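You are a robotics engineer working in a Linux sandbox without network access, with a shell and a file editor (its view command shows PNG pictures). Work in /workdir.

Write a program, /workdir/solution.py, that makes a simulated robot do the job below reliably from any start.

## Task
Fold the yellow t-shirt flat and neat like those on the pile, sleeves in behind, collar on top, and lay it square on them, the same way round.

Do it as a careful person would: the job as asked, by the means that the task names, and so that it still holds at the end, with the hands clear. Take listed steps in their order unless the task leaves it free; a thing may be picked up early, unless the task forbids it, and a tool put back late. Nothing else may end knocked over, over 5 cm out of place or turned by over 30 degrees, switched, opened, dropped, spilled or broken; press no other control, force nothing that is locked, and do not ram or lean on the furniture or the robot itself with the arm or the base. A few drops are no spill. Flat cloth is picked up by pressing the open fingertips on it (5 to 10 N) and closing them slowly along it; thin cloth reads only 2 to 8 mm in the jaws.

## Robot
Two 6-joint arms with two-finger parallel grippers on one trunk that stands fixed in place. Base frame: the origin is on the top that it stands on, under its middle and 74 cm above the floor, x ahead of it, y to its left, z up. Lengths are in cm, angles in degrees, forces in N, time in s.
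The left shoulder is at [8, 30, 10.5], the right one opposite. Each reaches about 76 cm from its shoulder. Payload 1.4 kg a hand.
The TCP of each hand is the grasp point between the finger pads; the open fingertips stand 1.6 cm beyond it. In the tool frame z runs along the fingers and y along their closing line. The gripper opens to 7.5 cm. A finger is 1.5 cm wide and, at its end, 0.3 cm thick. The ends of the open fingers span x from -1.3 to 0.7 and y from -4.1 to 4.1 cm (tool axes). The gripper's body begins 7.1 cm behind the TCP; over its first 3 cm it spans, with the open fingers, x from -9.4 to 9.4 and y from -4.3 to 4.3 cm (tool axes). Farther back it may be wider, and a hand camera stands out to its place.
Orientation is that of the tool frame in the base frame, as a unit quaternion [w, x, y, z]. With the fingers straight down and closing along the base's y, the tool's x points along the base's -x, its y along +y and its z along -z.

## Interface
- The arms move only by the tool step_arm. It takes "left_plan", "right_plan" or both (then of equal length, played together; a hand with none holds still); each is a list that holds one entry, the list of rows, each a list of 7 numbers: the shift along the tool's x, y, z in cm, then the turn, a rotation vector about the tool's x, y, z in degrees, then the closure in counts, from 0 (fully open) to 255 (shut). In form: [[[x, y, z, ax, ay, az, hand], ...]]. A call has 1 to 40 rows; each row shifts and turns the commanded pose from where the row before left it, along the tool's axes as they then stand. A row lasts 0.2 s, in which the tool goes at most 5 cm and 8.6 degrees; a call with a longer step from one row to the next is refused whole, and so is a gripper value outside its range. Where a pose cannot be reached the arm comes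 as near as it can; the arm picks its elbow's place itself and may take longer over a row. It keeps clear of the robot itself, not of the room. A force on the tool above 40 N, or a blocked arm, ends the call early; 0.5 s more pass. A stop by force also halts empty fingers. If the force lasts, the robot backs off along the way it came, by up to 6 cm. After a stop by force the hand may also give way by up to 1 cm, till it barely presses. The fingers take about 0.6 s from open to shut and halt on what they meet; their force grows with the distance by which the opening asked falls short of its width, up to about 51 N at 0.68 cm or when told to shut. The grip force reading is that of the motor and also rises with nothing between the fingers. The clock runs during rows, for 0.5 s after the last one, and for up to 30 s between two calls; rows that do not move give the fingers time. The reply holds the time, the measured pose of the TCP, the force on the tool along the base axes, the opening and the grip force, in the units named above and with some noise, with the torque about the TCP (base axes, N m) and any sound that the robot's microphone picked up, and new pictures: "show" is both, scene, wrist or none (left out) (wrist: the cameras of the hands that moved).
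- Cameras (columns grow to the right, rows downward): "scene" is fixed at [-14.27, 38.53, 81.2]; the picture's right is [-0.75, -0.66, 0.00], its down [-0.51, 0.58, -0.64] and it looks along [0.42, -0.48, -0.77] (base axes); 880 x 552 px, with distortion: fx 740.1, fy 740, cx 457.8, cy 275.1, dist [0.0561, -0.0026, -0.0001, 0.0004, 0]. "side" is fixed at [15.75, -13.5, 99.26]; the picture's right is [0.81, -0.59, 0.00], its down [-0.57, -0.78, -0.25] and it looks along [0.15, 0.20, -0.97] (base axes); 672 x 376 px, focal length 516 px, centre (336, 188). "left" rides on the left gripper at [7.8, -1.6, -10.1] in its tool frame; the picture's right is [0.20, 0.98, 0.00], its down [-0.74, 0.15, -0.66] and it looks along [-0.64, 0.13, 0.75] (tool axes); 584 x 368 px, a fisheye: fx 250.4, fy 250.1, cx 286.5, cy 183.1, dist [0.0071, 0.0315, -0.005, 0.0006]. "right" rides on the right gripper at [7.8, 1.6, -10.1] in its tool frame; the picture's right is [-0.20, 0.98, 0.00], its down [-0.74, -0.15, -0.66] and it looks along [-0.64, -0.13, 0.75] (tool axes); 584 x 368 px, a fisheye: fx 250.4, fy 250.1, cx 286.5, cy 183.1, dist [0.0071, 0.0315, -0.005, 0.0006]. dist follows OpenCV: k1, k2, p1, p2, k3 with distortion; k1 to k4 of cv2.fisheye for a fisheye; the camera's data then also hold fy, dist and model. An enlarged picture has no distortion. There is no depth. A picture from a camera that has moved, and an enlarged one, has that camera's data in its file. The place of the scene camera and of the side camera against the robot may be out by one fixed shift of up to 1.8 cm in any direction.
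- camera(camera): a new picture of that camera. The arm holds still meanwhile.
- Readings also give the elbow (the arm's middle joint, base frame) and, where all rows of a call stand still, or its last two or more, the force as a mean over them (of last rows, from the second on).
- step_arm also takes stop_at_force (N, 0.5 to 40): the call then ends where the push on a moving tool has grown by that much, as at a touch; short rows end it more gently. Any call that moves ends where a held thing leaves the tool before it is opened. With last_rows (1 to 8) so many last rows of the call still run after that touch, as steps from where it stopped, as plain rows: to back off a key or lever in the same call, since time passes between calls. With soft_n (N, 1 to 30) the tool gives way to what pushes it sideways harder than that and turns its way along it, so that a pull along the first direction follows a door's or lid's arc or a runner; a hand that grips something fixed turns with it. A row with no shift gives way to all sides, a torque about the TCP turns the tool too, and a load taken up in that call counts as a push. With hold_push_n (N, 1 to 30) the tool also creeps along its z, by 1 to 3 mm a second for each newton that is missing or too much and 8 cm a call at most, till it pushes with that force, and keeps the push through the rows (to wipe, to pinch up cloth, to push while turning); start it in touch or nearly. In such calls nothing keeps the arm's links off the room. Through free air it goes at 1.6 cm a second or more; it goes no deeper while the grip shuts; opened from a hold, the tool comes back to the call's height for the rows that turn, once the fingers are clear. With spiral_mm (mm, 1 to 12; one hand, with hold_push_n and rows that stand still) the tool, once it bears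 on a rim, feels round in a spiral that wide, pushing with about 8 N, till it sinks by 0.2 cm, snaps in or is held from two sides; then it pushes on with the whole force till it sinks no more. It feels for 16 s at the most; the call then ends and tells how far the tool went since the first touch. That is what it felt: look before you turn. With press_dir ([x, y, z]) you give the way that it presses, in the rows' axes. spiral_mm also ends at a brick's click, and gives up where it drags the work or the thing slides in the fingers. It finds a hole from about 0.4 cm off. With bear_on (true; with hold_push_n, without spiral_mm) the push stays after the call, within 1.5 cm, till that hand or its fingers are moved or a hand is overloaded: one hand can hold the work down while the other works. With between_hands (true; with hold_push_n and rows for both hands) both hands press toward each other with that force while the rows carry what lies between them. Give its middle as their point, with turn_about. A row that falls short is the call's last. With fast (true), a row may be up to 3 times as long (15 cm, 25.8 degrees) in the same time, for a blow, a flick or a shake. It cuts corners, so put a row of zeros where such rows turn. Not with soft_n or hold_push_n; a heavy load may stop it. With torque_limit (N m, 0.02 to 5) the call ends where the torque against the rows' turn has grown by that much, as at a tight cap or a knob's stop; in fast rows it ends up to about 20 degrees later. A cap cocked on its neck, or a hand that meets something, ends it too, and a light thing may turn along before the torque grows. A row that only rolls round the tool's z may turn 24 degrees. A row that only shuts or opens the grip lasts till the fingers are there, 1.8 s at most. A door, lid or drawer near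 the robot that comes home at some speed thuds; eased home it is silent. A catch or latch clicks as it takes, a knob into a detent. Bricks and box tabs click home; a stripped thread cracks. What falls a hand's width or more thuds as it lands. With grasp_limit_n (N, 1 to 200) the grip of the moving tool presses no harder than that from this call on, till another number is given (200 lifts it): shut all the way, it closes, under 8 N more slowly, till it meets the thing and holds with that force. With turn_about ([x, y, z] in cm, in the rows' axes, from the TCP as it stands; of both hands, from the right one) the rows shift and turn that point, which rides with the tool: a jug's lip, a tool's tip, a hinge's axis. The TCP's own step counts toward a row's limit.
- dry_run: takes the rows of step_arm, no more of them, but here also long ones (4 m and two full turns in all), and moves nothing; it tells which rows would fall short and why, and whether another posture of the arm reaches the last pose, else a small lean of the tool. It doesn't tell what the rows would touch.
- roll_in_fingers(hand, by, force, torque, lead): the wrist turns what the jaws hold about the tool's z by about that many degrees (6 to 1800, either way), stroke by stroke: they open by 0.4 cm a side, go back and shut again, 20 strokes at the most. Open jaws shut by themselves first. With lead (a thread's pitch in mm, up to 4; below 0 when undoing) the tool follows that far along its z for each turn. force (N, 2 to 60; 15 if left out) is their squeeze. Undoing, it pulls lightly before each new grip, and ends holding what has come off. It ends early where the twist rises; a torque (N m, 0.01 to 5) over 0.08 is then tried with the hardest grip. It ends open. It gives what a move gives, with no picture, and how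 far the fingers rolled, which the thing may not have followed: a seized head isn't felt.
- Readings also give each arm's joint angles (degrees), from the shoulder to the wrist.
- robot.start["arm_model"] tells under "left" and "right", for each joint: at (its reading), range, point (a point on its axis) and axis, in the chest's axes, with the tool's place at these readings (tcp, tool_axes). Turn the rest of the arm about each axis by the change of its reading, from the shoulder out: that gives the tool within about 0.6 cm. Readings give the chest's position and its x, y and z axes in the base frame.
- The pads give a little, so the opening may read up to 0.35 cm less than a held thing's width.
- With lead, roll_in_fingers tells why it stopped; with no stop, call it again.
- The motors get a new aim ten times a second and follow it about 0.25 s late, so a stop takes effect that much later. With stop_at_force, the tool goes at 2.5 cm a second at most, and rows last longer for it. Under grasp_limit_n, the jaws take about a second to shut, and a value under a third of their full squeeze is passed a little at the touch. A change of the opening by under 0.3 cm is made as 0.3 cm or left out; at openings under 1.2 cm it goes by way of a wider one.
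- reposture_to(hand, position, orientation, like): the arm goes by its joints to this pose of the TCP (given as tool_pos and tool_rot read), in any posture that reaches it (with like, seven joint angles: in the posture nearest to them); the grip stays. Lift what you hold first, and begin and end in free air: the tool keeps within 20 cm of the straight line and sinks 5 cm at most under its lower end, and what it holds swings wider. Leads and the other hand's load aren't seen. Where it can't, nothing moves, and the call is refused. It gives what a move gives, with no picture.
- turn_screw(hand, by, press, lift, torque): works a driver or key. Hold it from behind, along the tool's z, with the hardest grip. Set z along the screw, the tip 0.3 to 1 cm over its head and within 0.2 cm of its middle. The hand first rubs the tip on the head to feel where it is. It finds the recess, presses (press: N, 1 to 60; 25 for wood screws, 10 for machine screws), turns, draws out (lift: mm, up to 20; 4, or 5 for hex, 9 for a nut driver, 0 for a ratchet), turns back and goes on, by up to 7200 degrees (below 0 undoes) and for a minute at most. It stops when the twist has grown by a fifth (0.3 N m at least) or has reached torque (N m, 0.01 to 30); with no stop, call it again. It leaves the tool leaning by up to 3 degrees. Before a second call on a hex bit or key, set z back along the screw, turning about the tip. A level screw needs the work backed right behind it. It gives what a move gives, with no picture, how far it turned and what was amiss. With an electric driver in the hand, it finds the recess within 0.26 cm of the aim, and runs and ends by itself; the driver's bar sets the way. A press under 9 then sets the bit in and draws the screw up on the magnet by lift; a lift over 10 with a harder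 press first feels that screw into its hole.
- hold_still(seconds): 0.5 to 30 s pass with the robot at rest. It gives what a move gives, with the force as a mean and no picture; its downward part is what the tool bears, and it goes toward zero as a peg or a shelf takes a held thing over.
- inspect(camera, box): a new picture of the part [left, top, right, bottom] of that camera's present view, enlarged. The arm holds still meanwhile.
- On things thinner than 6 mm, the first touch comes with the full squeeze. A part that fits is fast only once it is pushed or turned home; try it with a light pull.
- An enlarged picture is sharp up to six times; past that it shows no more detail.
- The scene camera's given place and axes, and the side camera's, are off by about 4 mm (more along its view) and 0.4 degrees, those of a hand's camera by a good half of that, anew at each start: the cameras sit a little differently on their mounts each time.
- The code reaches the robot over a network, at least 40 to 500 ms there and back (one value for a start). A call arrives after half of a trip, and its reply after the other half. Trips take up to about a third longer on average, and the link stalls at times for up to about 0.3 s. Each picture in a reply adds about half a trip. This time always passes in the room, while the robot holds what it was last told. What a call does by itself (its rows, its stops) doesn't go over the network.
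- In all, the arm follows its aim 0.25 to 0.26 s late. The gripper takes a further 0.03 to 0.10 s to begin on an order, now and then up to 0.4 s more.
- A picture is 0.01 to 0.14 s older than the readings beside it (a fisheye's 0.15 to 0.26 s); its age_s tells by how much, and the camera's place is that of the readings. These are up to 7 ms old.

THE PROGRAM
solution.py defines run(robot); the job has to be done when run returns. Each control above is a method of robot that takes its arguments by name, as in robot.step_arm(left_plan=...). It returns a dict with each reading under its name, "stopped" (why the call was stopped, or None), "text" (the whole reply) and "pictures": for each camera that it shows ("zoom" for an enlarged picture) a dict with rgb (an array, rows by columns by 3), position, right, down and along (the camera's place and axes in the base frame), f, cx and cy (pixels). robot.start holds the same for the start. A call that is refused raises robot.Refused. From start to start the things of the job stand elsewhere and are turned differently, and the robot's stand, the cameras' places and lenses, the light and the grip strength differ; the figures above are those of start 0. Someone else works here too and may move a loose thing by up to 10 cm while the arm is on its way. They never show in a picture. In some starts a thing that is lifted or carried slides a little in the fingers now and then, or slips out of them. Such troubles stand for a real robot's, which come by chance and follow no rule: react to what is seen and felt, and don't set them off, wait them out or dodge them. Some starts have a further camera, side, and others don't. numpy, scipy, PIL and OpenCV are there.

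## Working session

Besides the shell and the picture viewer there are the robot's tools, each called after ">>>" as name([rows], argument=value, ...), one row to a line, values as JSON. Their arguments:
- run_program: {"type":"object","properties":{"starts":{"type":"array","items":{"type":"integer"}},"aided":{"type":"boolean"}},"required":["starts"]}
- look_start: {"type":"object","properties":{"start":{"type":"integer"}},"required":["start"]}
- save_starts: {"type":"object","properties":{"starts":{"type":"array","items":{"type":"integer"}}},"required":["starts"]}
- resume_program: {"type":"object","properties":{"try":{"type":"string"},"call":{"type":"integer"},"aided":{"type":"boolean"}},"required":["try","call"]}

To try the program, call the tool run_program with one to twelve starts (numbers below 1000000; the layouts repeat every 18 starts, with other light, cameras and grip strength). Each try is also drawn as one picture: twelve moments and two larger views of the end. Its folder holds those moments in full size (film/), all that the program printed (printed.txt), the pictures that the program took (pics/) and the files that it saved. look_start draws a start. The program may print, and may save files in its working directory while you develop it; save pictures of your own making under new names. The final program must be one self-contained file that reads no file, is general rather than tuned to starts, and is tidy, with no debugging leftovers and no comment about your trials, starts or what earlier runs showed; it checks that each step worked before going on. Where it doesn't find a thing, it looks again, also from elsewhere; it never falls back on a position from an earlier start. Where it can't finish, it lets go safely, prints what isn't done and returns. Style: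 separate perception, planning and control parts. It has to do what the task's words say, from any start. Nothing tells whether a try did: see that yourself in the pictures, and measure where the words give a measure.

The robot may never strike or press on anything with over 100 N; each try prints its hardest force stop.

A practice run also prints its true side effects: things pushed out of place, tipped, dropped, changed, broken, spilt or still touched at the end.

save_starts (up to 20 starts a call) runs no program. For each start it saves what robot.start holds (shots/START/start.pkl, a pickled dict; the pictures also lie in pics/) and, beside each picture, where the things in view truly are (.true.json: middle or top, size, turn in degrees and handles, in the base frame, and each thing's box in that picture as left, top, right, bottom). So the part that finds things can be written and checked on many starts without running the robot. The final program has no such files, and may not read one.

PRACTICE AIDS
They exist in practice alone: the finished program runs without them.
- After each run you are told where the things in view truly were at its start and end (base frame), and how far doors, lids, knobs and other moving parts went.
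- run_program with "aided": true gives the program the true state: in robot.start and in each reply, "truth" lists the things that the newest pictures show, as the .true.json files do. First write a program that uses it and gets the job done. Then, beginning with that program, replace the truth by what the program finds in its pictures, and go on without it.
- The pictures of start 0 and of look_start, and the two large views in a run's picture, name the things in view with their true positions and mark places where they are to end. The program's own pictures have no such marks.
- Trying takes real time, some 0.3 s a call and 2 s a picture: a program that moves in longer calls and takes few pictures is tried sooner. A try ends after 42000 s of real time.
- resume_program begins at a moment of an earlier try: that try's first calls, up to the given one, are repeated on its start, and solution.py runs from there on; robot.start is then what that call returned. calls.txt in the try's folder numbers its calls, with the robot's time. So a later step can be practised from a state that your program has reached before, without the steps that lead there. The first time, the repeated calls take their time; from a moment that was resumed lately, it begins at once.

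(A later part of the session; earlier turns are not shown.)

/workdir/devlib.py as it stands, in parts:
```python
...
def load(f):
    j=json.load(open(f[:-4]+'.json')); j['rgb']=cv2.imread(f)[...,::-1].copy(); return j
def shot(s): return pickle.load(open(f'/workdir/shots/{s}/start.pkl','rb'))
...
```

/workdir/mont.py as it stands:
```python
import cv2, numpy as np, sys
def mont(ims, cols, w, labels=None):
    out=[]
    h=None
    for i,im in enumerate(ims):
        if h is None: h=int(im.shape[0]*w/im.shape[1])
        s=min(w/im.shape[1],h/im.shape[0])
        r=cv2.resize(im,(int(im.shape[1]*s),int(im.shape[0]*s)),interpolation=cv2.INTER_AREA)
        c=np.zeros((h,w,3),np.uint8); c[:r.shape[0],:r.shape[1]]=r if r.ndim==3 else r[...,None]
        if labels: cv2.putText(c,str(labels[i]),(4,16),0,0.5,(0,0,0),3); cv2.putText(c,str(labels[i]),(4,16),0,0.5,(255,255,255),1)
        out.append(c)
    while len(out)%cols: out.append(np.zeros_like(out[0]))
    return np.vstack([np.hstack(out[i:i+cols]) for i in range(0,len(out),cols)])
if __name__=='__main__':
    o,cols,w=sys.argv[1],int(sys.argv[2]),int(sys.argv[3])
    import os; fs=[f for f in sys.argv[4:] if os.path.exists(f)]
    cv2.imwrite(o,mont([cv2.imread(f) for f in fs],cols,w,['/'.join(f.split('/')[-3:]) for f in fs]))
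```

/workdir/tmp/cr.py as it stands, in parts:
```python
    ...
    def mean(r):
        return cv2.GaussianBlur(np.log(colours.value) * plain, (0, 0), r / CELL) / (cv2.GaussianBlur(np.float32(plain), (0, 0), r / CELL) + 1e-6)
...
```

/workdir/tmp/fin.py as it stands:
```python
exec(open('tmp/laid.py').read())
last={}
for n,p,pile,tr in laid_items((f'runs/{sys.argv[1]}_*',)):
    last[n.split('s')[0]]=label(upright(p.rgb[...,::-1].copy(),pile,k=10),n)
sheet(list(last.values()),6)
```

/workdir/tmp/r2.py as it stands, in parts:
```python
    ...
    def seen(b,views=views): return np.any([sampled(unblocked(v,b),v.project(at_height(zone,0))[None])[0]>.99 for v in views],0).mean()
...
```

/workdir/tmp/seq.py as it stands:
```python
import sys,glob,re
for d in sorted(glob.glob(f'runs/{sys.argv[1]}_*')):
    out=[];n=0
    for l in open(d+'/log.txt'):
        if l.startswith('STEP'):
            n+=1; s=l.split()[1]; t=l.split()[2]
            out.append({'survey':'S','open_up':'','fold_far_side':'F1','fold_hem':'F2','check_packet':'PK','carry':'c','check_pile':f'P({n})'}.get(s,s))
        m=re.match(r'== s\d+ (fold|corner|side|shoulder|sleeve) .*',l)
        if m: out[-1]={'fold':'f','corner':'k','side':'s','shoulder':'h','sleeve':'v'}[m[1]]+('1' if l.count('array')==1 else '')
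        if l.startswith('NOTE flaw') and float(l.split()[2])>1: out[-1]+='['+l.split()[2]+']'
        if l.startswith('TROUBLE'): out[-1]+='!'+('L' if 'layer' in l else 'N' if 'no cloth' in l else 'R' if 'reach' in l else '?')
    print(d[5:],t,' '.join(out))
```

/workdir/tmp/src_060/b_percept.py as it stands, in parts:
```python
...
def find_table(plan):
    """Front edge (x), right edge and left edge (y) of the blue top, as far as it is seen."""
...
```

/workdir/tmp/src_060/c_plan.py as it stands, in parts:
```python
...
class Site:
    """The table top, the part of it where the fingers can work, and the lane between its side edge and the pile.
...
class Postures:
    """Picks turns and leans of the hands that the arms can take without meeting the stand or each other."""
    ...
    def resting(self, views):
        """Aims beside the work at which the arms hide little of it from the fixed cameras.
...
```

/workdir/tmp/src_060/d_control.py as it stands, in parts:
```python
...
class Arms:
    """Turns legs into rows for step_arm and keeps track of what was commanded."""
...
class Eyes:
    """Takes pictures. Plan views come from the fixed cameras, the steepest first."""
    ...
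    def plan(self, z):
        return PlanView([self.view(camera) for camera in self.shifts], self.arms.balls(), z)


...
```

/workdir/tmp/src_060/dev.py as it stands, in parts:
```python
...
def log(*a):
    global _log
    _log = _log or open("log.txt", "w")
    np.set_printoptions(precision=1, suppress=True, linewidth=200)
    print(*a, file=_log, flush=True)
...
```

>>> run_program(starts=[454,455,456,457,458,459,460,461,462,463,464,465], aided=false)

```text
start 454: the program ran to its end; ended at 237 s after 116 calls; force stops 0; side effects: none; picture: runs/060_start454/film.png
truly, at the start (base frame, cm): yellow t-shirt middle [22.9, 13.6, 3.6], its own corners (two of the hem, then the upper outer ends) [[23.3, 14.5, 2.4], [22.6, 15.0, 0.1], [22.1, 8.8, 0.1], [18.4, 22.8, 0.1]], the middle of its top edge [15.8, 13.2, 0.5], 18% lying open; folded teal t-shirt middle [29.6, 41.6, 3.1], turned 61.0 degrees; folded red t-shirt middle [30.3, 41.8, 1.0], turned 59.0 degrees
truly, at the end (base frame, cm): yellow t-shirt middle [30.7, 41.1, 5.5], its own corners (two of the hem, then the upper outer ends) [[20.5, 42.1, 5.0], [24.2, 49.3, 4.4], [25.7, 38.7, 5.6], [30.8, 47.3, 5.1]], the middle of its top edge [20.6, 45.8, 4.4], 26% lying open; folded teal t-shirt middle [29.6, 41.6, 3.1], turned 61.0 degrees; folded red t-shirt middle [30.3, 41.8, 1.0], turned 59.0 degrees

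start 455: the program ran to its end; ended at 261 s after 125 calls; force stops 0; side effects: none; picture: runs/060_start455/film.png
truly, at the start (base frame, cm): yellow t-shirt middle [18.6, 6.3, 3.6], its own corners (two of the hem, then the upper outer ends) [[19.3, 7.0, 2.4], [18.8, 7.7, 0.1], [16.2, 2.1, 0.1], [17.6, 16.4, 0.1]], the middle of its top edge [11.9, 8.4, 0.5], 18% lying open; folded teal t-shirt middle [18.0, 56.5, 3.1], turned 82.0 degrees; folded red t-shirt middle [18.3, 57.9, 1.0], turned 79.0 degrees
truly, at the end (base frame, cm): yellow t-shirt middle [19.6, 56.5, 5.4], its own corners (two of the hem, then the upper outer ends) [[9.7, 51.9, 4.6], [11.0, 60.1, 4.9], [15.7, 51.3, 5.4], [17.6, 60.7, 5.8]], the middle of its top edge [8.2, 58.0, 4.3], 28% lying open; folded teal t-shirt middle [18.1, 57.4, 3.1], turned 84.0 degrees

start 456: the program ran to its end; ended at 260 s after 124 calls; force stops 0; side effects: none; picture: runs/060_start456/film.png
truly, at the start (base frame, cm): yellow t-shirt middle [27.6, 12.0, 3.6], its own corners (two of the hem, then the upper outer ends) [[28.2, 12.8, 2.4], [27.6, 13.4, 0.1], [25.6, 7.6, 0.1], [25.6, 22.0, 0.1]], the middle of its top edge [20.6, 13.4, 0.5], 18% lying open; folded teal t-shirt middle [22.9, 51.5, 3.1], turned 111.0 degrees; folded red t-shirt middle [22.7, 52.2, 1.0], turned 109.0 degrees
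truly, at the end (base frame, cm): yellow t-shirt middle [23.2, 52.6, 5.3], its own corners (two of the hem, then the upper outer ends) [[15.2, 43.8, 4.6], [12.2, 51.6, 5.1], [22.6, 48.7, 4.9], [19.8, 55.4, 5.8]], the middle of its top edge [13.1, 48.8, 5.2], 28% lying open; folded teal t-shirt middle [22.3, 53.0, 3.1], turned 110.0 degrees; folded red t-shirt middle [22.7, 52.2, 1.0], turned 109.0 degrees; sun cap middle [-8.0, 69.0, 4.7], turned 160.0 degrees

start 457: the program ran to its end; ended at 2412 s after 1100 calls; force stops 0; side effects: none; picture: runs/060_start457/film.png
truly, at the start (base frame, cm): yellow t-shirt middle [19.2, 14.5, 3.6], its own corners (two of the hem, then the upper outer ends) [[19.7, 15.4, 2.4], [19.1, 16.0, 0.1], [17.9, 9.9, 0.1], [15.8, 24.2, 0.1]], the middle of its top edge [12.2, 15.0, 0.5], 18% lying open; folded teal t-shirt middle [14.0, 50.5, 3.1], turned 65.0 degrees; folded red t-shirt middle [14.6, 50.7, 1.0], turned 63.0 degrees
truly, at the end (base frame, cm): yellow t-shirt middle [27.2, -3.1, 0.5], its own corners (two of the hem, then the upper outer ends) [[16.8, 19.7, 0.8], [39.7, 18.8, 0.2], [47.4, -13.3, -1.0], [27.2, -13.8, 0.8]], the middle of its top edge [24.9, -22.6, 0.2], 77% lying open; folded teal t-shirt middle [14.0, 50.5, 3.1], turned 65.0 degrees
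Not done: the shirt did not come to lie neatly on the pile.

start 458: the program ran to its end; ended at 292 s after 156 calls; force stops 0; side effects: none; picture: runs/060_start458/film.png
truly, at the start (base frame, cm): yellow t-shirt middle [21.7, 1.7, 3.6], its own corners (two of the hem, then the upper outer ends) [[22.6, 2.3, 2.4], [22.3, 3.1, 0.1], [18.5, -1.9, 0.1], [22.9, 11.9, 0.1]], the middle of its top edge [15.6, 5.2, 0.5], 18% lying open; folded teal t-shirt middle [29.6, 50.5, 3.1], turned 111.0 degrees; folded red t-shirt middle [29.4, 51.2, 1.0], turned 108.0 degrees
truly, at the end (base frame, cm): yellow t-shirt middle [31.6, 49.4, 5.4], its own corners (two of the hem, then the upper outer ends) [[24.1, 40.0, 4.3], [22.9, 48.7, 4.7], [30.7, 41.8, 5.8], [27.1, 53.3, 5.6]], the middle of its top edge [20.9, 44.8, 4.3], 28% lying open; folded teal t-shirt middle [29.6, 50.5, 3.1], turned 111.0 degrees; folded red t-shirt middle [29.4, 51.2, 1.0], turned 108.0 degrees; sun cap middle [-8.0, 59.0, 4.7], turned 160.0 degrees

start 459: the program ran to its end; ended at 2220 s after 917 calls; force stops 1, the hardest at 65 N; side effects: none; picture: runs/060_start459/film.png
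truly, at the start (base frame, cm): yellow t-shirt middle [20.6, -13.6, 3.6], its own corners (two of the hem, then the upper outer ends) [[19.7, -14.2, 2.4], [20.0, -15.0, 0.1], [23.8, -10.1, 0.1], [19.3, -23.8, 0.1]], the middle of its top edge [26.7, -17.2, 0.5], 18% lying open; sun cap middle [43.0, -64.0, 4.7], turned -20.0 degrees; folded teal t-shirt middle [7.5, -55.1, 3.1], turned -85.0 degrees; folded red t-shirt middle [7.7, -55.7, 1.0], turned -88.0 degrees
truly, at the end (base frame, cm): yellow t-shirt middle [6.7, -56.4, 5.8], its own corners (two of the hem, then the upper outer ends) [[15.8, -49.1, 6.0], [16.2, -57.2, 4.3], [8.4, -50.6, 7.5], [9.1, -60.7, 5.0]], the middle of its top edge [17.4, -56.0, 4.7], 25% lying open; sun cap middle [43.0, -64.0, 4.7], turned -20.0 degrees; folded teal t-shirt middle [7.6, -57.3, 3.1], turned -84.0 degrees; folded red t-shirt middle [7.7, -55.8, 1.0], turned -88.0 degrees
Not done: the shirt lies on the pile, but not neat and square.

start 460: the program ran to its end; ended at 714 s after 321 calls; force stops 0; side effects: none; picture: runs/060_start460/film.png
truly, at the start (base frame, cm): yellow t-shirt middle [18.2, 6.5, 3.6], its own corners (two of the hem, then the upper outer ends) [[18.9, 7.2, 2.4], [18.4, 7.9, 0.1], [15.9, 2.2, 0.1], [17.1, 16.6, 0.1]], the middle of its top edge [11.4, 8.5, 0.5], 18% lying open; folded teal t-shirt middle [24.9, 44.8, 3.1], turned 93.0 degrees; folded red t-shirt middle [24.8, 45.5, 1.0], turned 90.0 degrees
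truly, at the end (base frame, cm): yellow t-shirt middle [26.6, 45.1, 5.5], its own corners (two of the hem, then the upper outer ends) [[16.6, 38.0, 4.3], [18.6, 46.5, 5.1], [23.3, 39.4, 5.4], [24.0, 48.8, 6.3]], the middle of its top edge [15.2, 44.1, 4.3], 27% lying open; folded teal t-shirt middle [24.9, 44.8, 3.1], turned 93.0 degrees; folded red t-shirt middle [24.8, 45.5, 1.0], turned 90.0 degrees

start 461: the program ran to its end; ended at 341 s after 163 calls; force stops 0; side effects: none; picture: runs/060_start461/film.png
truly, at the start (base frame, cm): yellow t-shirt middle [20.9, -3.6, 3.6], its own corners (two of the hem, then the upper outer ends) [[21.6, -2.9, 2.4], [21.2, -2.2, 0.1], [18.2, -7.7, 0.1], [20.4, 6.6, 0.1]], the middle of its top edge [14.2, -1.1, 0.5], 18% lying open; folded teal t-shirt middle [26.5, 34.2, 3.1], turned 91.0 degrees; folded red t-shirt middle [26.5, 35.1, 1.0], turned 88.0 degrees
truly, at the end (base frame, cm): yellow t-shirt middle [28.5, 34.8, 5.5], its own corners (two of the hem, then the upper outer ends) [[20.8, 28.9, 4.9], [20.4, 38.7, 4.5], [25.7, 28.7, 6.5], [25.7, 40.8, 5.1]], the middle of its top edge [16.3, 33.2, 4.3], 28% lying open; folded teal t-shirt middle [26.5, 34.4, 3.1], turned 93.0 degrees; folded red t-shirt middle [26.5, 35.1, 1.0], turned 88.0 degrees

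start 462: the program ran to its end; ended at 291 s after 142 calls; force stops 0; side effects: none; picture: runs/060_start462/film.png
truly, at the start (base frame, cm): yellow t-shirt middle [22.8, 16.3, 3.6], its own corners (two of the hem, then the upper outer ends) [[23.2, 17.3, 2.4], [22.5, 17.8, 0.1], [21.8, 11.6, 0.1], [18.5, 25.6, 0.1]], the middle of its top edge [15.7, 16.2, 0.5], 18% lying open; folded teal t-shirt middle [17.7, 57.3, 3.1], turned 99.0 degrees; folded red t-shirt middle [17.4, 57.5, 1.0], turned 96.0 degrees
truly, at the end (base frame, cm): yellow t-shirt middle [19.7, 57.5, 5.4], its own corners (two of the hem, then the upper outer ends) [[11.9, 52.3, 4.4], [11.0, 57.8, 4.7], [18.4, 50.0, 5.4], [17.7, 61.1, 5.6]], the middle of its top edge [7.8, 55.3, 4.3], 27% lying open; folded teal t-shirt middle [17.6, 57.4, 3.1], turned 100.0 degrees; folded red t-shirt middle [17.4, 57.5, 1.0], turned 96.0 degrees; sun cap middle [-13.0, 64.0, 4.7], turned 160.0 degrees

start 463: the program ran to its end; ended at 333 s after 168 calls; force stops 0; side effects: none; picture: runs/060_start463/film.png
truly, at the start (base frame, cm): yellow t-shirt middle [25.9, 9.7, 3.6], its own corners (two of the hem, then the upper outer ends) [[26.0, 10.7, 2.4], [25.2, 11.0, 0.1], [26.3, 4.9, 0.1], [19.2, 17.5, 0.1]], the middle of its top edge [19.1, 7.6, 0.5], 18% lying open; folded teal t-shirt middle [30.0, 35.5, 3.1], turned 110.0 degrees; folded red t-shirt middle [29.7, 36.1, 1.0], turned 107.0 degrees
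truly, at the end (base frame, cm): yellow t-shirt middle [30.9, 36.8, 5.4], its own corners (two of the hem, then the upper outer ends) [[24.1, 30.0, 4.7], [22.4, 36.4, 4.6], [29.9, 29.9, 6.1], [25.7, 40.6, 5.8]], the middle of its top edge [20.5, 30.9, 4.3], 29% lying open; folded teal t-shirt middle [30.0, 35.5, 3.1], turned 110.0 degrees; folded red t-shirt middle [29.7, 36.1, 1.0], turned 107.0 degrees

start 464: the program ran to its end; ended at 405 s after 194 calls; force stops 0; side effects: none; picture: runs/060_start464/film.png
truly, at the start (base frame, cm): yellow t-shirt middle [27.5, 13.2, 3.6], its own corners (two of the hem, then the upper outer ends) [[28.0, 14.1, 2.4], [27.3, 14.7, 0.1], [26.5, 8.5, 0.1], [23.6, 22.6, 0.1]], the middle of its top edge [20.5, 13.3, 0.5], 18% lying open; folded teal t-shirt middle [21.2, 49.9, 3.1], turned 103.0 degrees; folded red t-shirt middle [21.0, 50.1, 1.0], turned 101.0 degrees
truly, at the end (base frame, cm): yellow t-shirt middle [23.4, 50.6, 5.4], its own corners (two of the hem, then the upper outer ends) [[17.5, 42.2, 4.7], [16.3, 50.1, 4.8], [20.4, 44.4, 5.7], [20.4, 52.0, 5.0]], the middle of its top edge [11.7, 45.8, 4.3], 29% lying open; folded teal t-shirt middle [20.4, 51.5, 3.1], turned 108.0 degrees

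start 465: the program ran to its end; ended at 418 s after 183 calls; force stops 0; side effects: none; picture: runs/060_start465/film.png
truly, at the start (base frame, cm): yellow t-shirt middle [19.7, 7.1, 3.6], its own corners (two of the hem, then the upper outer ends) [[20.3, 8.0, 2.4], [19.6, 8.6, 0.1], [18.2, 2.5, 0.1], [16.6, 16.8, 0.1]], the middle of its top edge [12.7, 7.8, 0.5], 18% lying open; folded teal t-shirt middle [24.2, 48.2, 3.1], turned 99.0 degrees; folded red t-shirt middle [24.0, 48.4, 1.0], turned 97.0 degrees
truly, at the end (base frame, cm): yellow t-shirt middle [26.0, 48.2, 5.4], its own corners (two of the hem, then the upper outer ends) [[15.8, 40.9, 4.3], [16.6, 47.7, 5.2], [23.4, 42.1, 5.1], [23.1, 51.7, 5.5]], the middle of its top edge [15.4, 46.2, 4.9], 26% lying open; folded teal t-shirt middle [24.1, 48.7, 3.1], turned 100.0 degrees; folded red t-shirt middle [24.0, 48.4, 1.0], turned 97.0 degrees
```

```bash
cd /workdir; python tmp/seq.py 060; grep -c "leant on" runs/060*/log.txt; python tmp/fin.py 060
```

```text
060_start454 234.5 S k1 k1 k s f f F1 F2 F2 PK c c c P(15) P(16)
060_start455 258.4 S k1 k1 k s s f F1 F1 F2 F2 PK c c c P(16) P(17)
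060_start456 257.3 S k1 k1 k k s f F1 F1 F2 F2 PK c c c P(16) P(17)
060_start457 2388.4 S k1 k1 k s s h k f k!R k!R h!R k1 k1 k k s h s s v1 k1 k s s h s s k1 k1 k s s k s s h v1 k1 k s s k s k k v1 k1 k1 k k k s s k k k k!R k k k1 k k s k!R h s k h v1 k1 k k f!L s s h s k!R k v1 k1 k s f!L s h s s v1!R v1 k1 k s s h s s v1 k1 k1 k s s f F1 F1[1.02] s f F1 F1[1.3] s v1 k k1 k1 k1 k s s h s s v1!R v1 k1 k k k k k k s s f v1 k1 k s f
060_start458 290.2 S k1 k1 k s!N s k k s k f F1 F2 F2 F2 PK c c c P(20) P(21)
060_start459 2212.0 S k1 k k s f F1 F1 F2 F2 PK c c c P(15) P(16) P(17) P(18) P(19) P(20) k1 k1 k s f f F1 F1 F2 F2 PK c c c P(35) P(36) P(37) P(38) P(39) P(40) k1 k s f f F1 F1 F2 F2 PK c c c P(54) P(55) P(56) P(57) P(58) k1 k k s h f f F1 F1 F2 F2 PK c c c P(74) k1 k s s f f F1 F1 F2 F2 PK c c c P(89) P(90) P(91) P(92) P(93) P(94) k1 k s s f F1 k s s k1 k k!? k h k k k s v1 k1 k s f f F1 F1 F2 F2 PK c c c P(127) P(128) P(129) P(130) P(131) P(132)
060_start460 711.5 S k1 k1 k s s!R h f F1 F1 F2 F2 PK c c c P(17) P(18) P(19) k1 k s f f F1 k s s k1 k k s h f F1 F1 F2 F2 PK c c c P(43) P(44)
060_start461 338.7 S k1 k1 k k1 k s s h f f F1 F1 F2 F2!R F2 PK c c c P(21) P(22)
060_start462 288.3 S k1 k1 k k1 k s f f F1 F1 F2 F2 PK c c c P(18) P(19)
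060_start463 331.0 S k1 k1!N k1 k!N k1 k1 k1 k1 k k s f F1 F2 F2 PK c c c c P(22) P(23) P(24)
060_start464 402.3 S k1 k1 k1 k k s h f F1 F2 F2 PK[1.1] k1 k s f F1 F2 F2 PK c c c c P(26) P(27)
060_start465 415.3 S k1 k1 k1 k1 k k s s f f f!L s f f F1 F1 F2 F2 PK c c c P(24) P(25) P(26)
runs/060_start454/log.txt:0
runs/060_start455/log.txt:0
runs/060_start456/log.txt:0
runs/060_start457/log.txt:0
runs/060_start458/log.txt:0
runs/060_start459/log.txt:1
runs/060_start460/log.txt:0
runs/060_start461/log.txt:0
runs/060_start462/log.txt:0
runs/060_start463/log.txt:0
runs/060_start464/log.txt:0
runs/060_start465/log.txt:0
```

View /workdir/tmp/a.jpg

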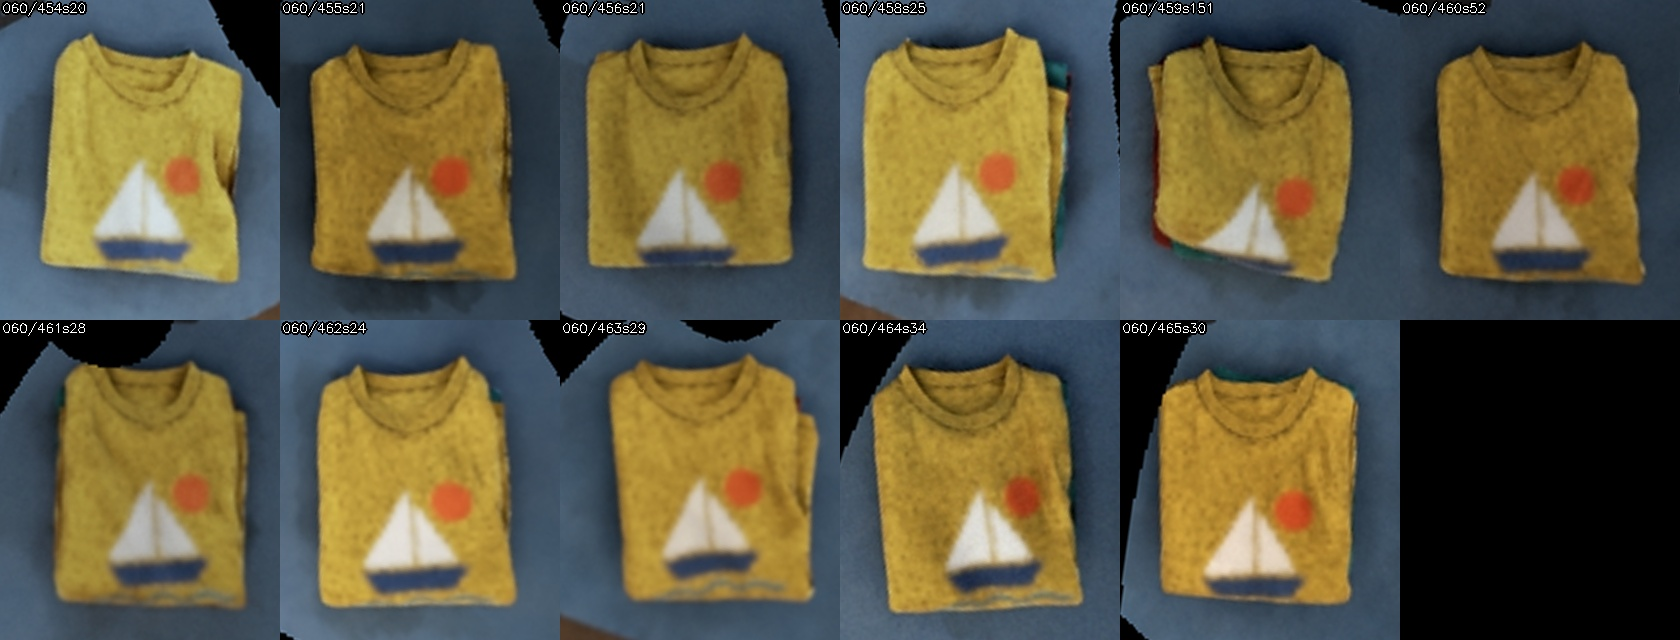

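```bash
cd /workdir && ls runs/060_start457/s*.jpg | wc -l; python mont.py tmp/a.jpg 6 320 $(for i in $(seq 4 39); do printf "runs/060_start457/s%02d.jpg " $i; done); grep -E "^site|NOTE resting|NOTE flanks|TROUBLE" runs/060_start457/log.txt | head -30
```

```text
141
NOTE resting [array([31.2, 42.3, 14. ]), array([ 31.2, -42.3,  14. ])]
NOTE flanks {'left': np.float64(80.55), 'right': inf} 30.5 84.75
site 44.75 (np.float64(-32.0), np.float64(32.0)) Slab(origin=array([ 3.7, 55.9]), angle=np.float64(338.25184743975916), length=22.9, width=18.9, taper=0.0, skew=0.0, overhang=0.0, fill=1.0, collar=0.0)
TROUBLE a pose was out of reach
TROUBLE a pose was out of reach
TROUBLE a pose was out of reach
TROUBLE a pose was out of reach
TROUBLE a pose was out of reach
TROUBLE a hand holds only one layer
TROUBLE a pose was out of reach
TROUBLE a hand holds only one layer
TROUBLE a pose was out of reach
TROUBLE a pose was out of reach
```

View /workdir/tmp/a.jpg

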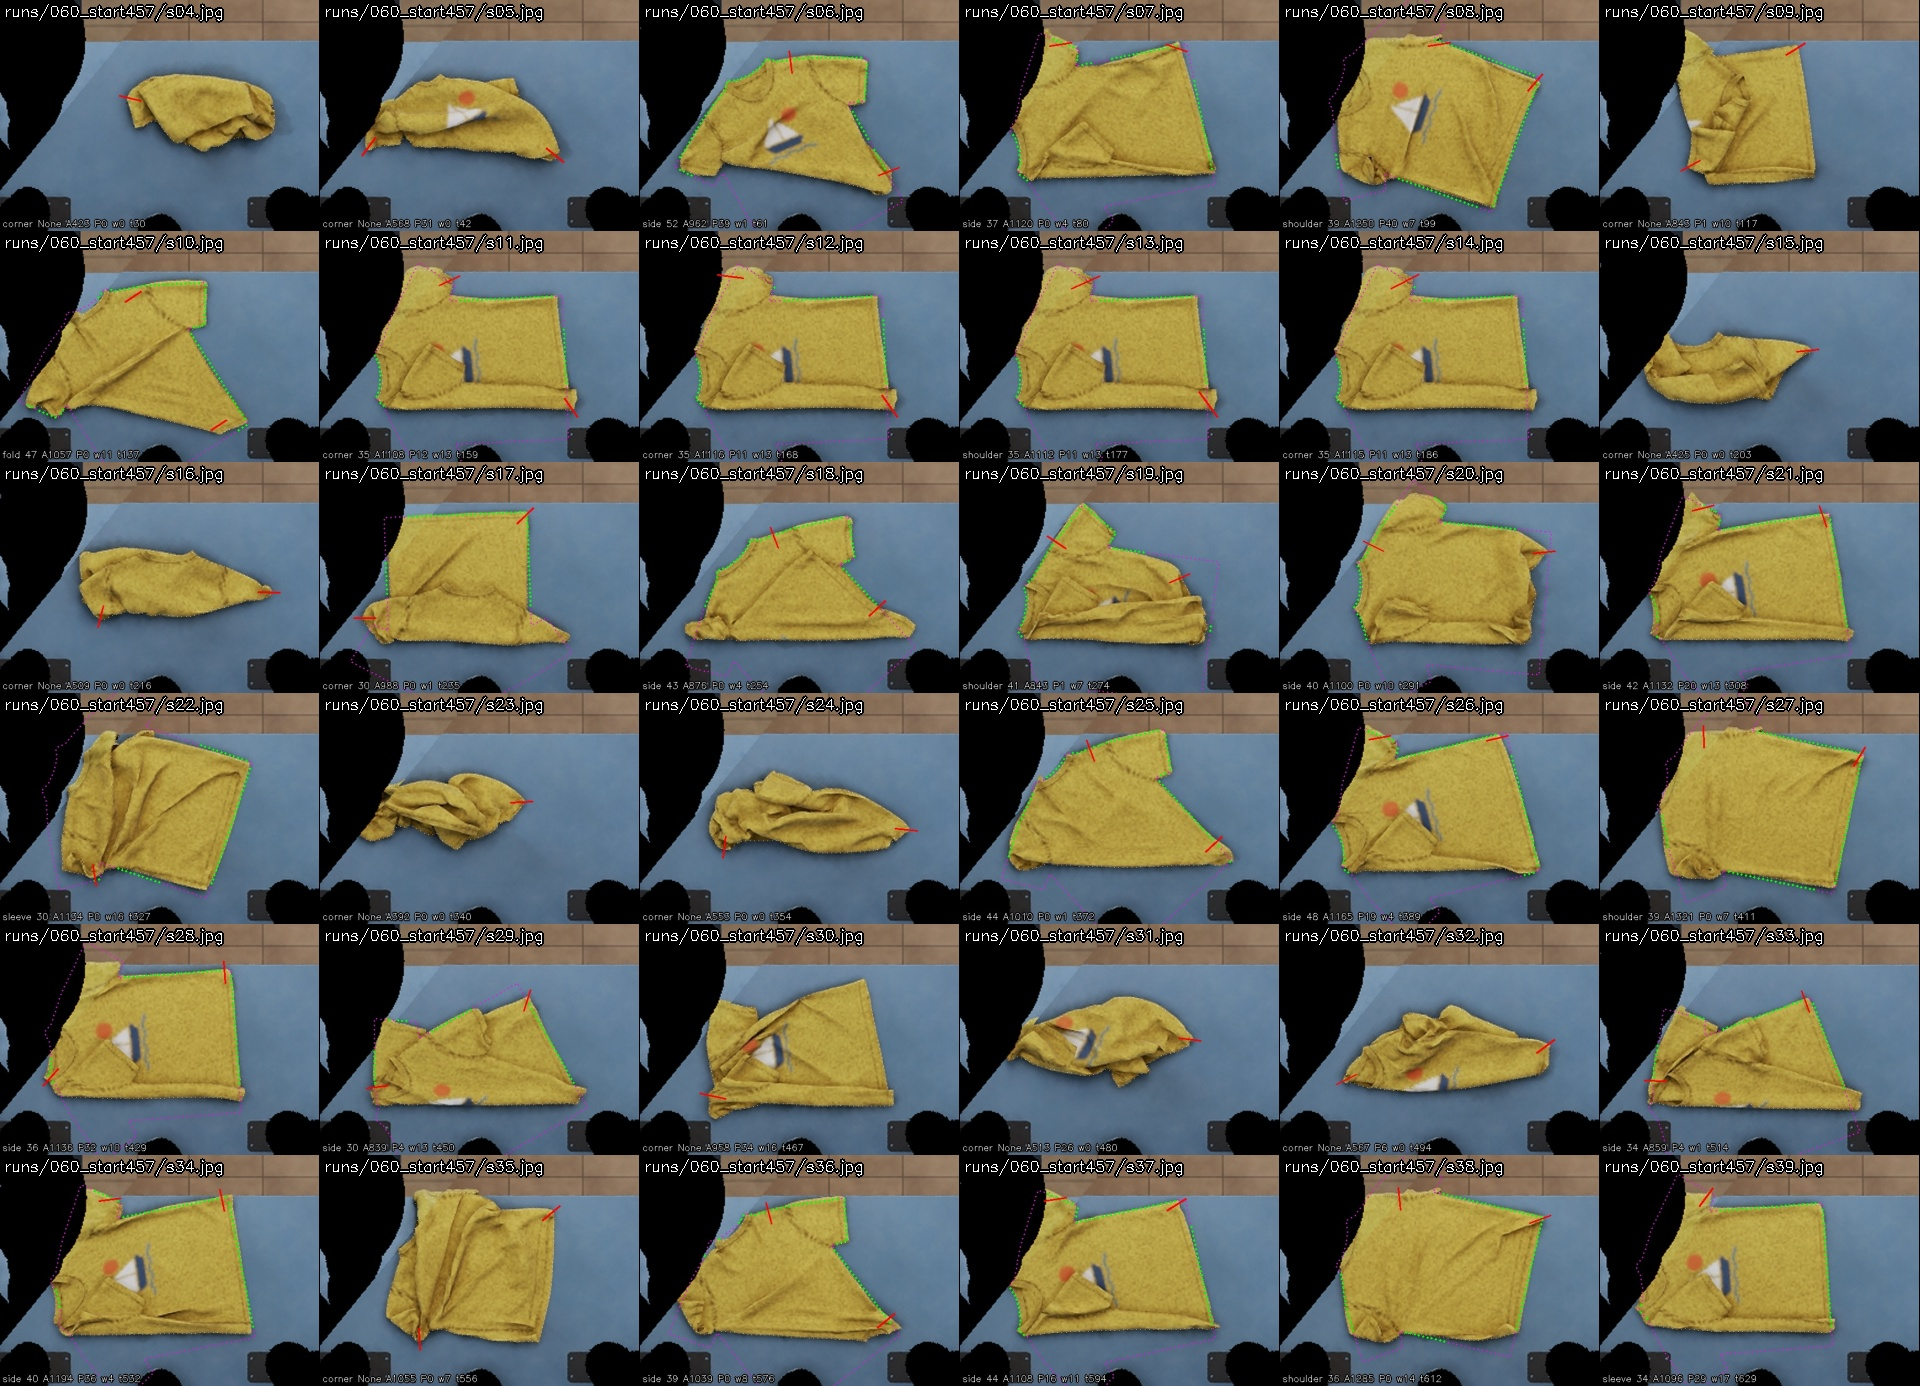

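```bash
cd /workdir && cat devlib.py; ls runs/060_start457/ | head; ls runs/060_start457/pics | head -20; python - <<'EOF'
import json,glob
for f in sorted(glob.glob('runs/060_start457/pics/*.json'))[:8]:
    d=json.load(open(f)); print(f,d.get('position'),d.get('along'))
EOF
ls shots | wc -l; ls shots | tr '\n' ' '; sed -n 1,40p runs/060_start457/log.txt | cut -c1-220
```

```text
import json,cv2,pickle,glob,sys,os,time,numpy as np
for _f in sorted(glob.glob('/workdir/src/[a-d]_*.py')): exec(compile(open(_f).read(),_f,'exec'))
if os.path.exists('/workdir/src/dev.py'): exec(open('/workdir/src/dev.py').read())
from mont import mont
np.set_printoptions(precision=1,suppress=True,linewidth=200)
def load(f):
    j=json.load(open(f[:-4]+'.json')); j['rgb']=cv2.imread(f)[...,::-1].copy(); return j
def shot(s): return pickle.load(open(f'/workdir/shots/{s}/start.pkl','rb'))
def truth(i):
    T=[json.load(open(f)) for f in glob.glob(f'/workdir/shots/{i}/pics/*.true.json')]
    return [t for j in T for t in (j if isinstance(j,list) else j.get('things',j))]
def layout(i):
    st=shot(i); t=[t for t in truth(i) if 'teal' in t['name']][0]
    a=t['yaw']-90; pile=Slab(np.array(t['centre'][:2])-FOLDED_LENGTH/2*heading(a),a)
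    ch={h:Chain(h,st['arm_model'][h],np.array(st['chest position'])) for h in HANDS}
    f=f'/workdir/tmp/edges{i}.json'
    if not os.path.exists(f):
        class R: start=st
        arms=Arms(R); json.dump([float(v) for v in find_table(PlanView([View(st["pictures"][n],sh) for n,sh in Eyes(R,arms).shifts.items()],arms.balls(),0.0))],open(f,'w'))
    site=Site(json.load(open(f)),pile)
    return pile,site,Postures(ch,site)
calls.txt
film
film.png
log.txt
pics
printed.txt
s01.jpg
s01.npz
s02.jpg
s02.npz
000_left.json
000_left.png
000_right.json
000_right.png
000_scene.json
000_scene.png
000_side.json
000_side.png
001_left.json
001_left.png
002_right.json
002_right.png
003_side.json
003_side.png
004_scene.json
004_scene.png
006_side.json
006_side.png
007_scene.json
007_scene.png
runs/060_start457/pics/000_left.json [32.14, 27.93, 21.47] [0.6323, 0.1303, -0.7636]
runs/060_start457/pics/000_right.json [32.17, -27.97, 22.37] [0.6266, -0.1262, -0.769]
runs/060_start457/pics/000_scene.json [-22.67, 37.39, 80.25] [0.4407, -0.5008, -0.745]
runs/060_start457/pics/000_side.json [41.57, 16.74, 96.64] [-0.2394, -0.2941, -0.9253]
runs/060_start457/pics/001_left.json [32.14, 27.91, 21.46] [0.6326, 0.1298, -0.7635]
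runs/060_start457/pics/002_right.json [32.17, -27.95, 22.36] [0.6268, -0.1256, -0.7689]
runs/060_start457/pics/003_side.json [41.57, 16.74, 96.64] [-0.2394, -0.2941, -0.9253]
runs/060_start457/pics/004_scene.json [-22.67, 37.39, 80.25] [0.4407, -0.5008, -0.745]
34
0 1 10 100 1000 1001 1002 101 102 103 11 12 123456 13 14 15 16 17 18 19 2 20 21 27 3 4 45 5 5003 6 7 77777 8 9       picture 1 left t=None
      picture 2 right t=None
      picture 3 side t=None
      picture 4 scene t=None
NOTE resting [array([31.2, 42.3, 14. ]), array([ 31.2, -42.3,  14. ])]
STEP survey 0.0
t=2.4 rows 2 sim 2.4 real 1 
    left aim [ 31.2  42.3  14.  -10.    0.    0.    4.5] err [0.5 0.1 0. ] w 4.47 F [1.1, 0.5, 1.7]
    right aim [ 31.2 -42.3  14.   10.    0.    0.    4.5] err [0.3 0.2 0.2] w 4.55 F [1.2, -0.5, 1.8]
      picture 5 side t=None
      picture 6 scene t=None
      picture 7 side t=None
      picture 8 scene t=None
      picture 9 left t=None
      picture 10 right t=None
t=7.3 rows 12 sim 4.9 real 2 
    left aim [ 20.6  61.   33.2 160.   30.   30.    0. ] err [-0.2  0.1 -0.6] w 0.0 F [-0.1, 2.0, 2.8]
      picture 11 left t=None
== s01 pile 48 0.74 []
t=10.0 rows 8 sim 2.7 real 2 
    left aim [13.4 47.8  9.2 67.1 -3.9 -9.2  0. ] err [-0.  -0.1  0.3] w 0.0 F [0.9, 0.3, 0.7]
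      picture 12 left t=None
NOTE relocate 0.49 0.89
== s02 pile []
NOTE correction [-1.1 -7.8  1.6 -6.8  1.3  2.1]
NOTE flanks {'left': np.float64(80.55), 'right': inf} 30.5 84.75
t=12.0 rows 4 sim 2.0 real 1 
    left aim [ 31.2  42.3  14.  -10.    0.    0.    4.5] err [ 0.2 -0.7 -0.3] w 4.5 F [-1.4, -1.9, -2.6]
    right aim [ 31.2 -42.3  14.   10.    0.    0.    4.5] err [0.2 0.1 0.1] w 4.55 F [1.7, -0.3, 1.8]
site 44.75 (np.float64(-32.0), np.float64(32.0)) Slab(origin=array([ 3.7, 55.9]), angle=np.float64(338.25184743975916), length=22.9, width=18.9, taper=0.0, skew=0.0, overhang=0.0, fill=1.0, collar=0.0)
STEP open_up 12.0
      picture 13 side t=None
      picture 14 scene t=None
== s03 corner None A257 P0 w0 t12 [(array([27.3,  7.3]), 144, np.float64(6.0))]
t=15.0 rows 8 sim 3.0 real 7 
    right aim [27.3  7.3  2.5 54.3  0.   0.   6. ] err [-0.5 -0.2  0.7] w 6.06 F [0.4, 0.4, 0.5]
t=22.2 rows 9 sim 7.2 real 188 
    right aim [27.3  7.3  3.  54.3  0.   0.   0. ] err [-0.3  0.5  0.2] w 0.39 F [-2.8, -3.5, -1.8]
t=27.5 rows 23 sim 5.3 real 116 
    right aim [ 25.8 -23.    3.   19.5   0.    0.    0. ] err [-0.9 -0.1  0.2] w 0.36 F [0.7, 0.0, 0.8]
```

>>> save_starts(starts=[457,459])

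```text
shots/457: start.pkl, pics/000_scene.true.json, pics/000_right.true.json, pics/000_left.true.json, pics/000_side.true.json
shots/459: start.pkl, pics/000_scene.true.json, pics/000_right.true.json, pics/000_left.true.json, pics/000_side.true.json
```

```bash
cd /workdir && python mont.py tmp/a.jpg 2 760 runs/060_start457/pics/000_scene.png runs/060_start457/pics/000_side.png runs/060_start457/pics/007_scene.png runs/060_start457/pics/006_side.png; cat > tmp/r1.py <<'EOF'
exec(open('devlib.py').read())
st=shot(457)
class R:
    start=st
    @staticmethod
    def camera(camera): return {'pictures':st['pictures']}
arms=Arms(R); eyes=Eyes(R,arms); edges=find_table(eyes.plan(0.0)); print(edges, [v.pos for v in eyes.fixed])
for e in (edges,(edges[0],edges[1],80)):
    P=Postures(arms.chains,Site(e)); print([a.pos for a in P.resting(eyes.fixed).values()])
EOF
python tmp/r1.py
python - <<'EOF'
import glob,re,numpy as np
for d in sorted(glob.glob('runs/05[3-9]_*')+glob.glob('runs/060_*')):
    try: L=open(d+'/log.txt').read()
    except: continue
    r=re.search(r'NOTE resting (.*)',L); 
    fs=sorted(glob.glob(d+'/s0[4-6].npz'))
    if not r or not fs: continue
    z=np.load(fs[0]); seen=z['seen']; sub=seen[int((14+20)*4):int((45+20)*4),int((-26+85)*4):int((26+85)*4)]
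    n=len(re.findall('STEP open_up',L.split('STEP fold_hem')[0]))
    print(d[5:],int(d.split('start')[1])%18,re.sub(r'array|\(|\)|\s+',' ',r[1]),round(sub.mean(),3),n)
EOF
```

```text
[np.float64(44.75), np.float64(-78.5), np.float64(47.25)] [array([41.1, 16.7, 95.3]), array([-23. ,  37.2,  78.8])]
[array([31.2, 42.3, 14. ]), array([ 31.2, -42.3,  14. ])]
[array([30.8, 54.7, 14. ]), array([ 31.2, -42.3,  14. ])]
058_start405 9 [  [31.2, 42.3, 14. ] ,   [ 15.1, -63.8, 14. ] ] 1.0 19
058_start406 10 [  [31.2, 42.3, 14. ] ,   [ 31.2, -42.3, 14. ] ] 1.0 7
058_start412 16 [  [31.2, 42.3, 14. ] ,   [ 31.2, -42.3, 14. ] ] 1.0 8
058_start413 17 [  [31.2, 42.3, 14. ] ,   [ 31.2, -42.3, 14. ] ] 1.0 7
058_start414 0 [  [31.2, 42.3, 14. ] ,   [ 31.2, -42.3, 14. ] ] 1.0 18
058_start415 1 [  [31.2, 42.3, 14. ] ,   [ 31.2, -42.3, 14. ] ] 1.0 10
058_start416 2 [  [31.2, 42.3, 14. ] ,   [ 31.2, -42.3, 14. ] ] 1.0 6
058_start417 3 [  [31.2, 42.3, 14. ] ,   [ 31.2, -42.3, 14. ] ] 1.0 8
058_start421 7 [  [31.2, 42.3, 14. ] ,   [ 31.2, -42.3, 14. ] ] 1.0 8
058_start422 8 [  [31.2, 42.3, 14. ] ,   [ 31.2, -42.3, 14. ] ] 1.0 7
058_start425 11 [  [31.2, 42.3, 14. ] ,   [ 31.2, -42.3, 14. ] ] 1.0 8
058_start427 13 [  [31.2, 42.3, 14. ] ,   [ 31.2, -42.3, 14. ] ] 1.0 24
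059_start430 16 [  [31.2, 42.3, 14. ] ,   [ 31.2, -42.3, 14. ] ] 1.0 13
059_start431 17 [  [31.2, 42.3, 14. ] ,   [ 31.2, -42.3, 14. ] ] 1.0 38
059_start432 0 [  [31.2, 42.3, 14. ] ,   [ 31.2, -42.3, 14. ] ] 1.0 5
059_start433 1 [  [31.2, 42.3, 14. ] ,   [ 31.2, -42.3, 14. ] ] 1.0 7
059_start434 2 [  [31.2, 42.3, 14. ] ,   [ 31.2, -42.3, 14. ] ] 1.0 18
059_start435 3 [  [31.2, 42.3, 14. ] ,   [ 31.2, -42.3, 14. ] ] 1.0 9
059_start436 4 [  [31.1, 42.3, 14. ] ,   [ 31.1, -42.3, 14. ] ] 1.0 10
059_start437 5 [  [31.2, 42.3, 14. ] ,   [ 31.2, -42.3, 14. ] ] 1.0 10
059_start438 6 [  [31.1, 42.3, 14. ] ,   [ 31.1, -42.3, 14. ] ] 1.0 5
059_start439 7 [  [31.2, 42.3, 14. ] ,   [ 31.2, -42.3, 14. ] ] 1.0 7
059_start440 8 [  [31.2, 42.3, 14. ] ,   [ 31.2, -42.3, 14. ] ] 1.0 16
059_start441 9 [  [31.2, 42.3, 14. ] ,   [ 31.2, -42.3, 14. ] ] 1.0 17
060_start454 4 [  [31.2, 42.3, 14. ] ,   [ 31.2, -42.3, 14. ] ] 1.0 6
060_start455 5 [  [31.2, 42.3, 14. ] ,   [ 31.2, -42.3, 14. ] ] 1.0 6
060_start456 6 [  [31.2, 42.3, 14. ] ,   [ 31.2, -42.3, 14. ] ] 1.0 6
060_start457 7 [  [31.2, 42.3, 14. ] ,   [ 31.2, -42.3, 14. ] ] 0.925 135
060_start458 8 [  [31.2, 42.3, 14. ] ,   [ 31.2, -42.3, 14. ] ] 1.0 10
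060_start459 9 [  [31.2, 42.3, 14. ] ,   [ 31.2, -42.3, 14. ] ] 1.0 5
060_start460 10 [  [31.2, 42.3, 14. ] ,   [ 31.2, -42.3, 14. ] ] 1.0 7
060_start461 11 [  [31.1, 42.3, 14. ] ,   [ 31.1, -42.3, 14. ] ] 1.0 10
060_start462 12 [  [31.2, 42.3, 14. ] ,   [ 31.2, -42.3, 14. ] ] 1.0 8
060_start463 13 [  [31.2, 42.3, 14. ] ,   [ 31.2, -42.3, 14. ] ] 1.0 12
060_start464 14 [  [31.2, 42.3, 14. ] ,   [ 31.2, -42.3, 14. ] ] 1.0 8
060_start465 15 [  [31.2, 42.3, 14. ] ,   [ 31.2, -42.3, 14. ] ] 1.0 14
```

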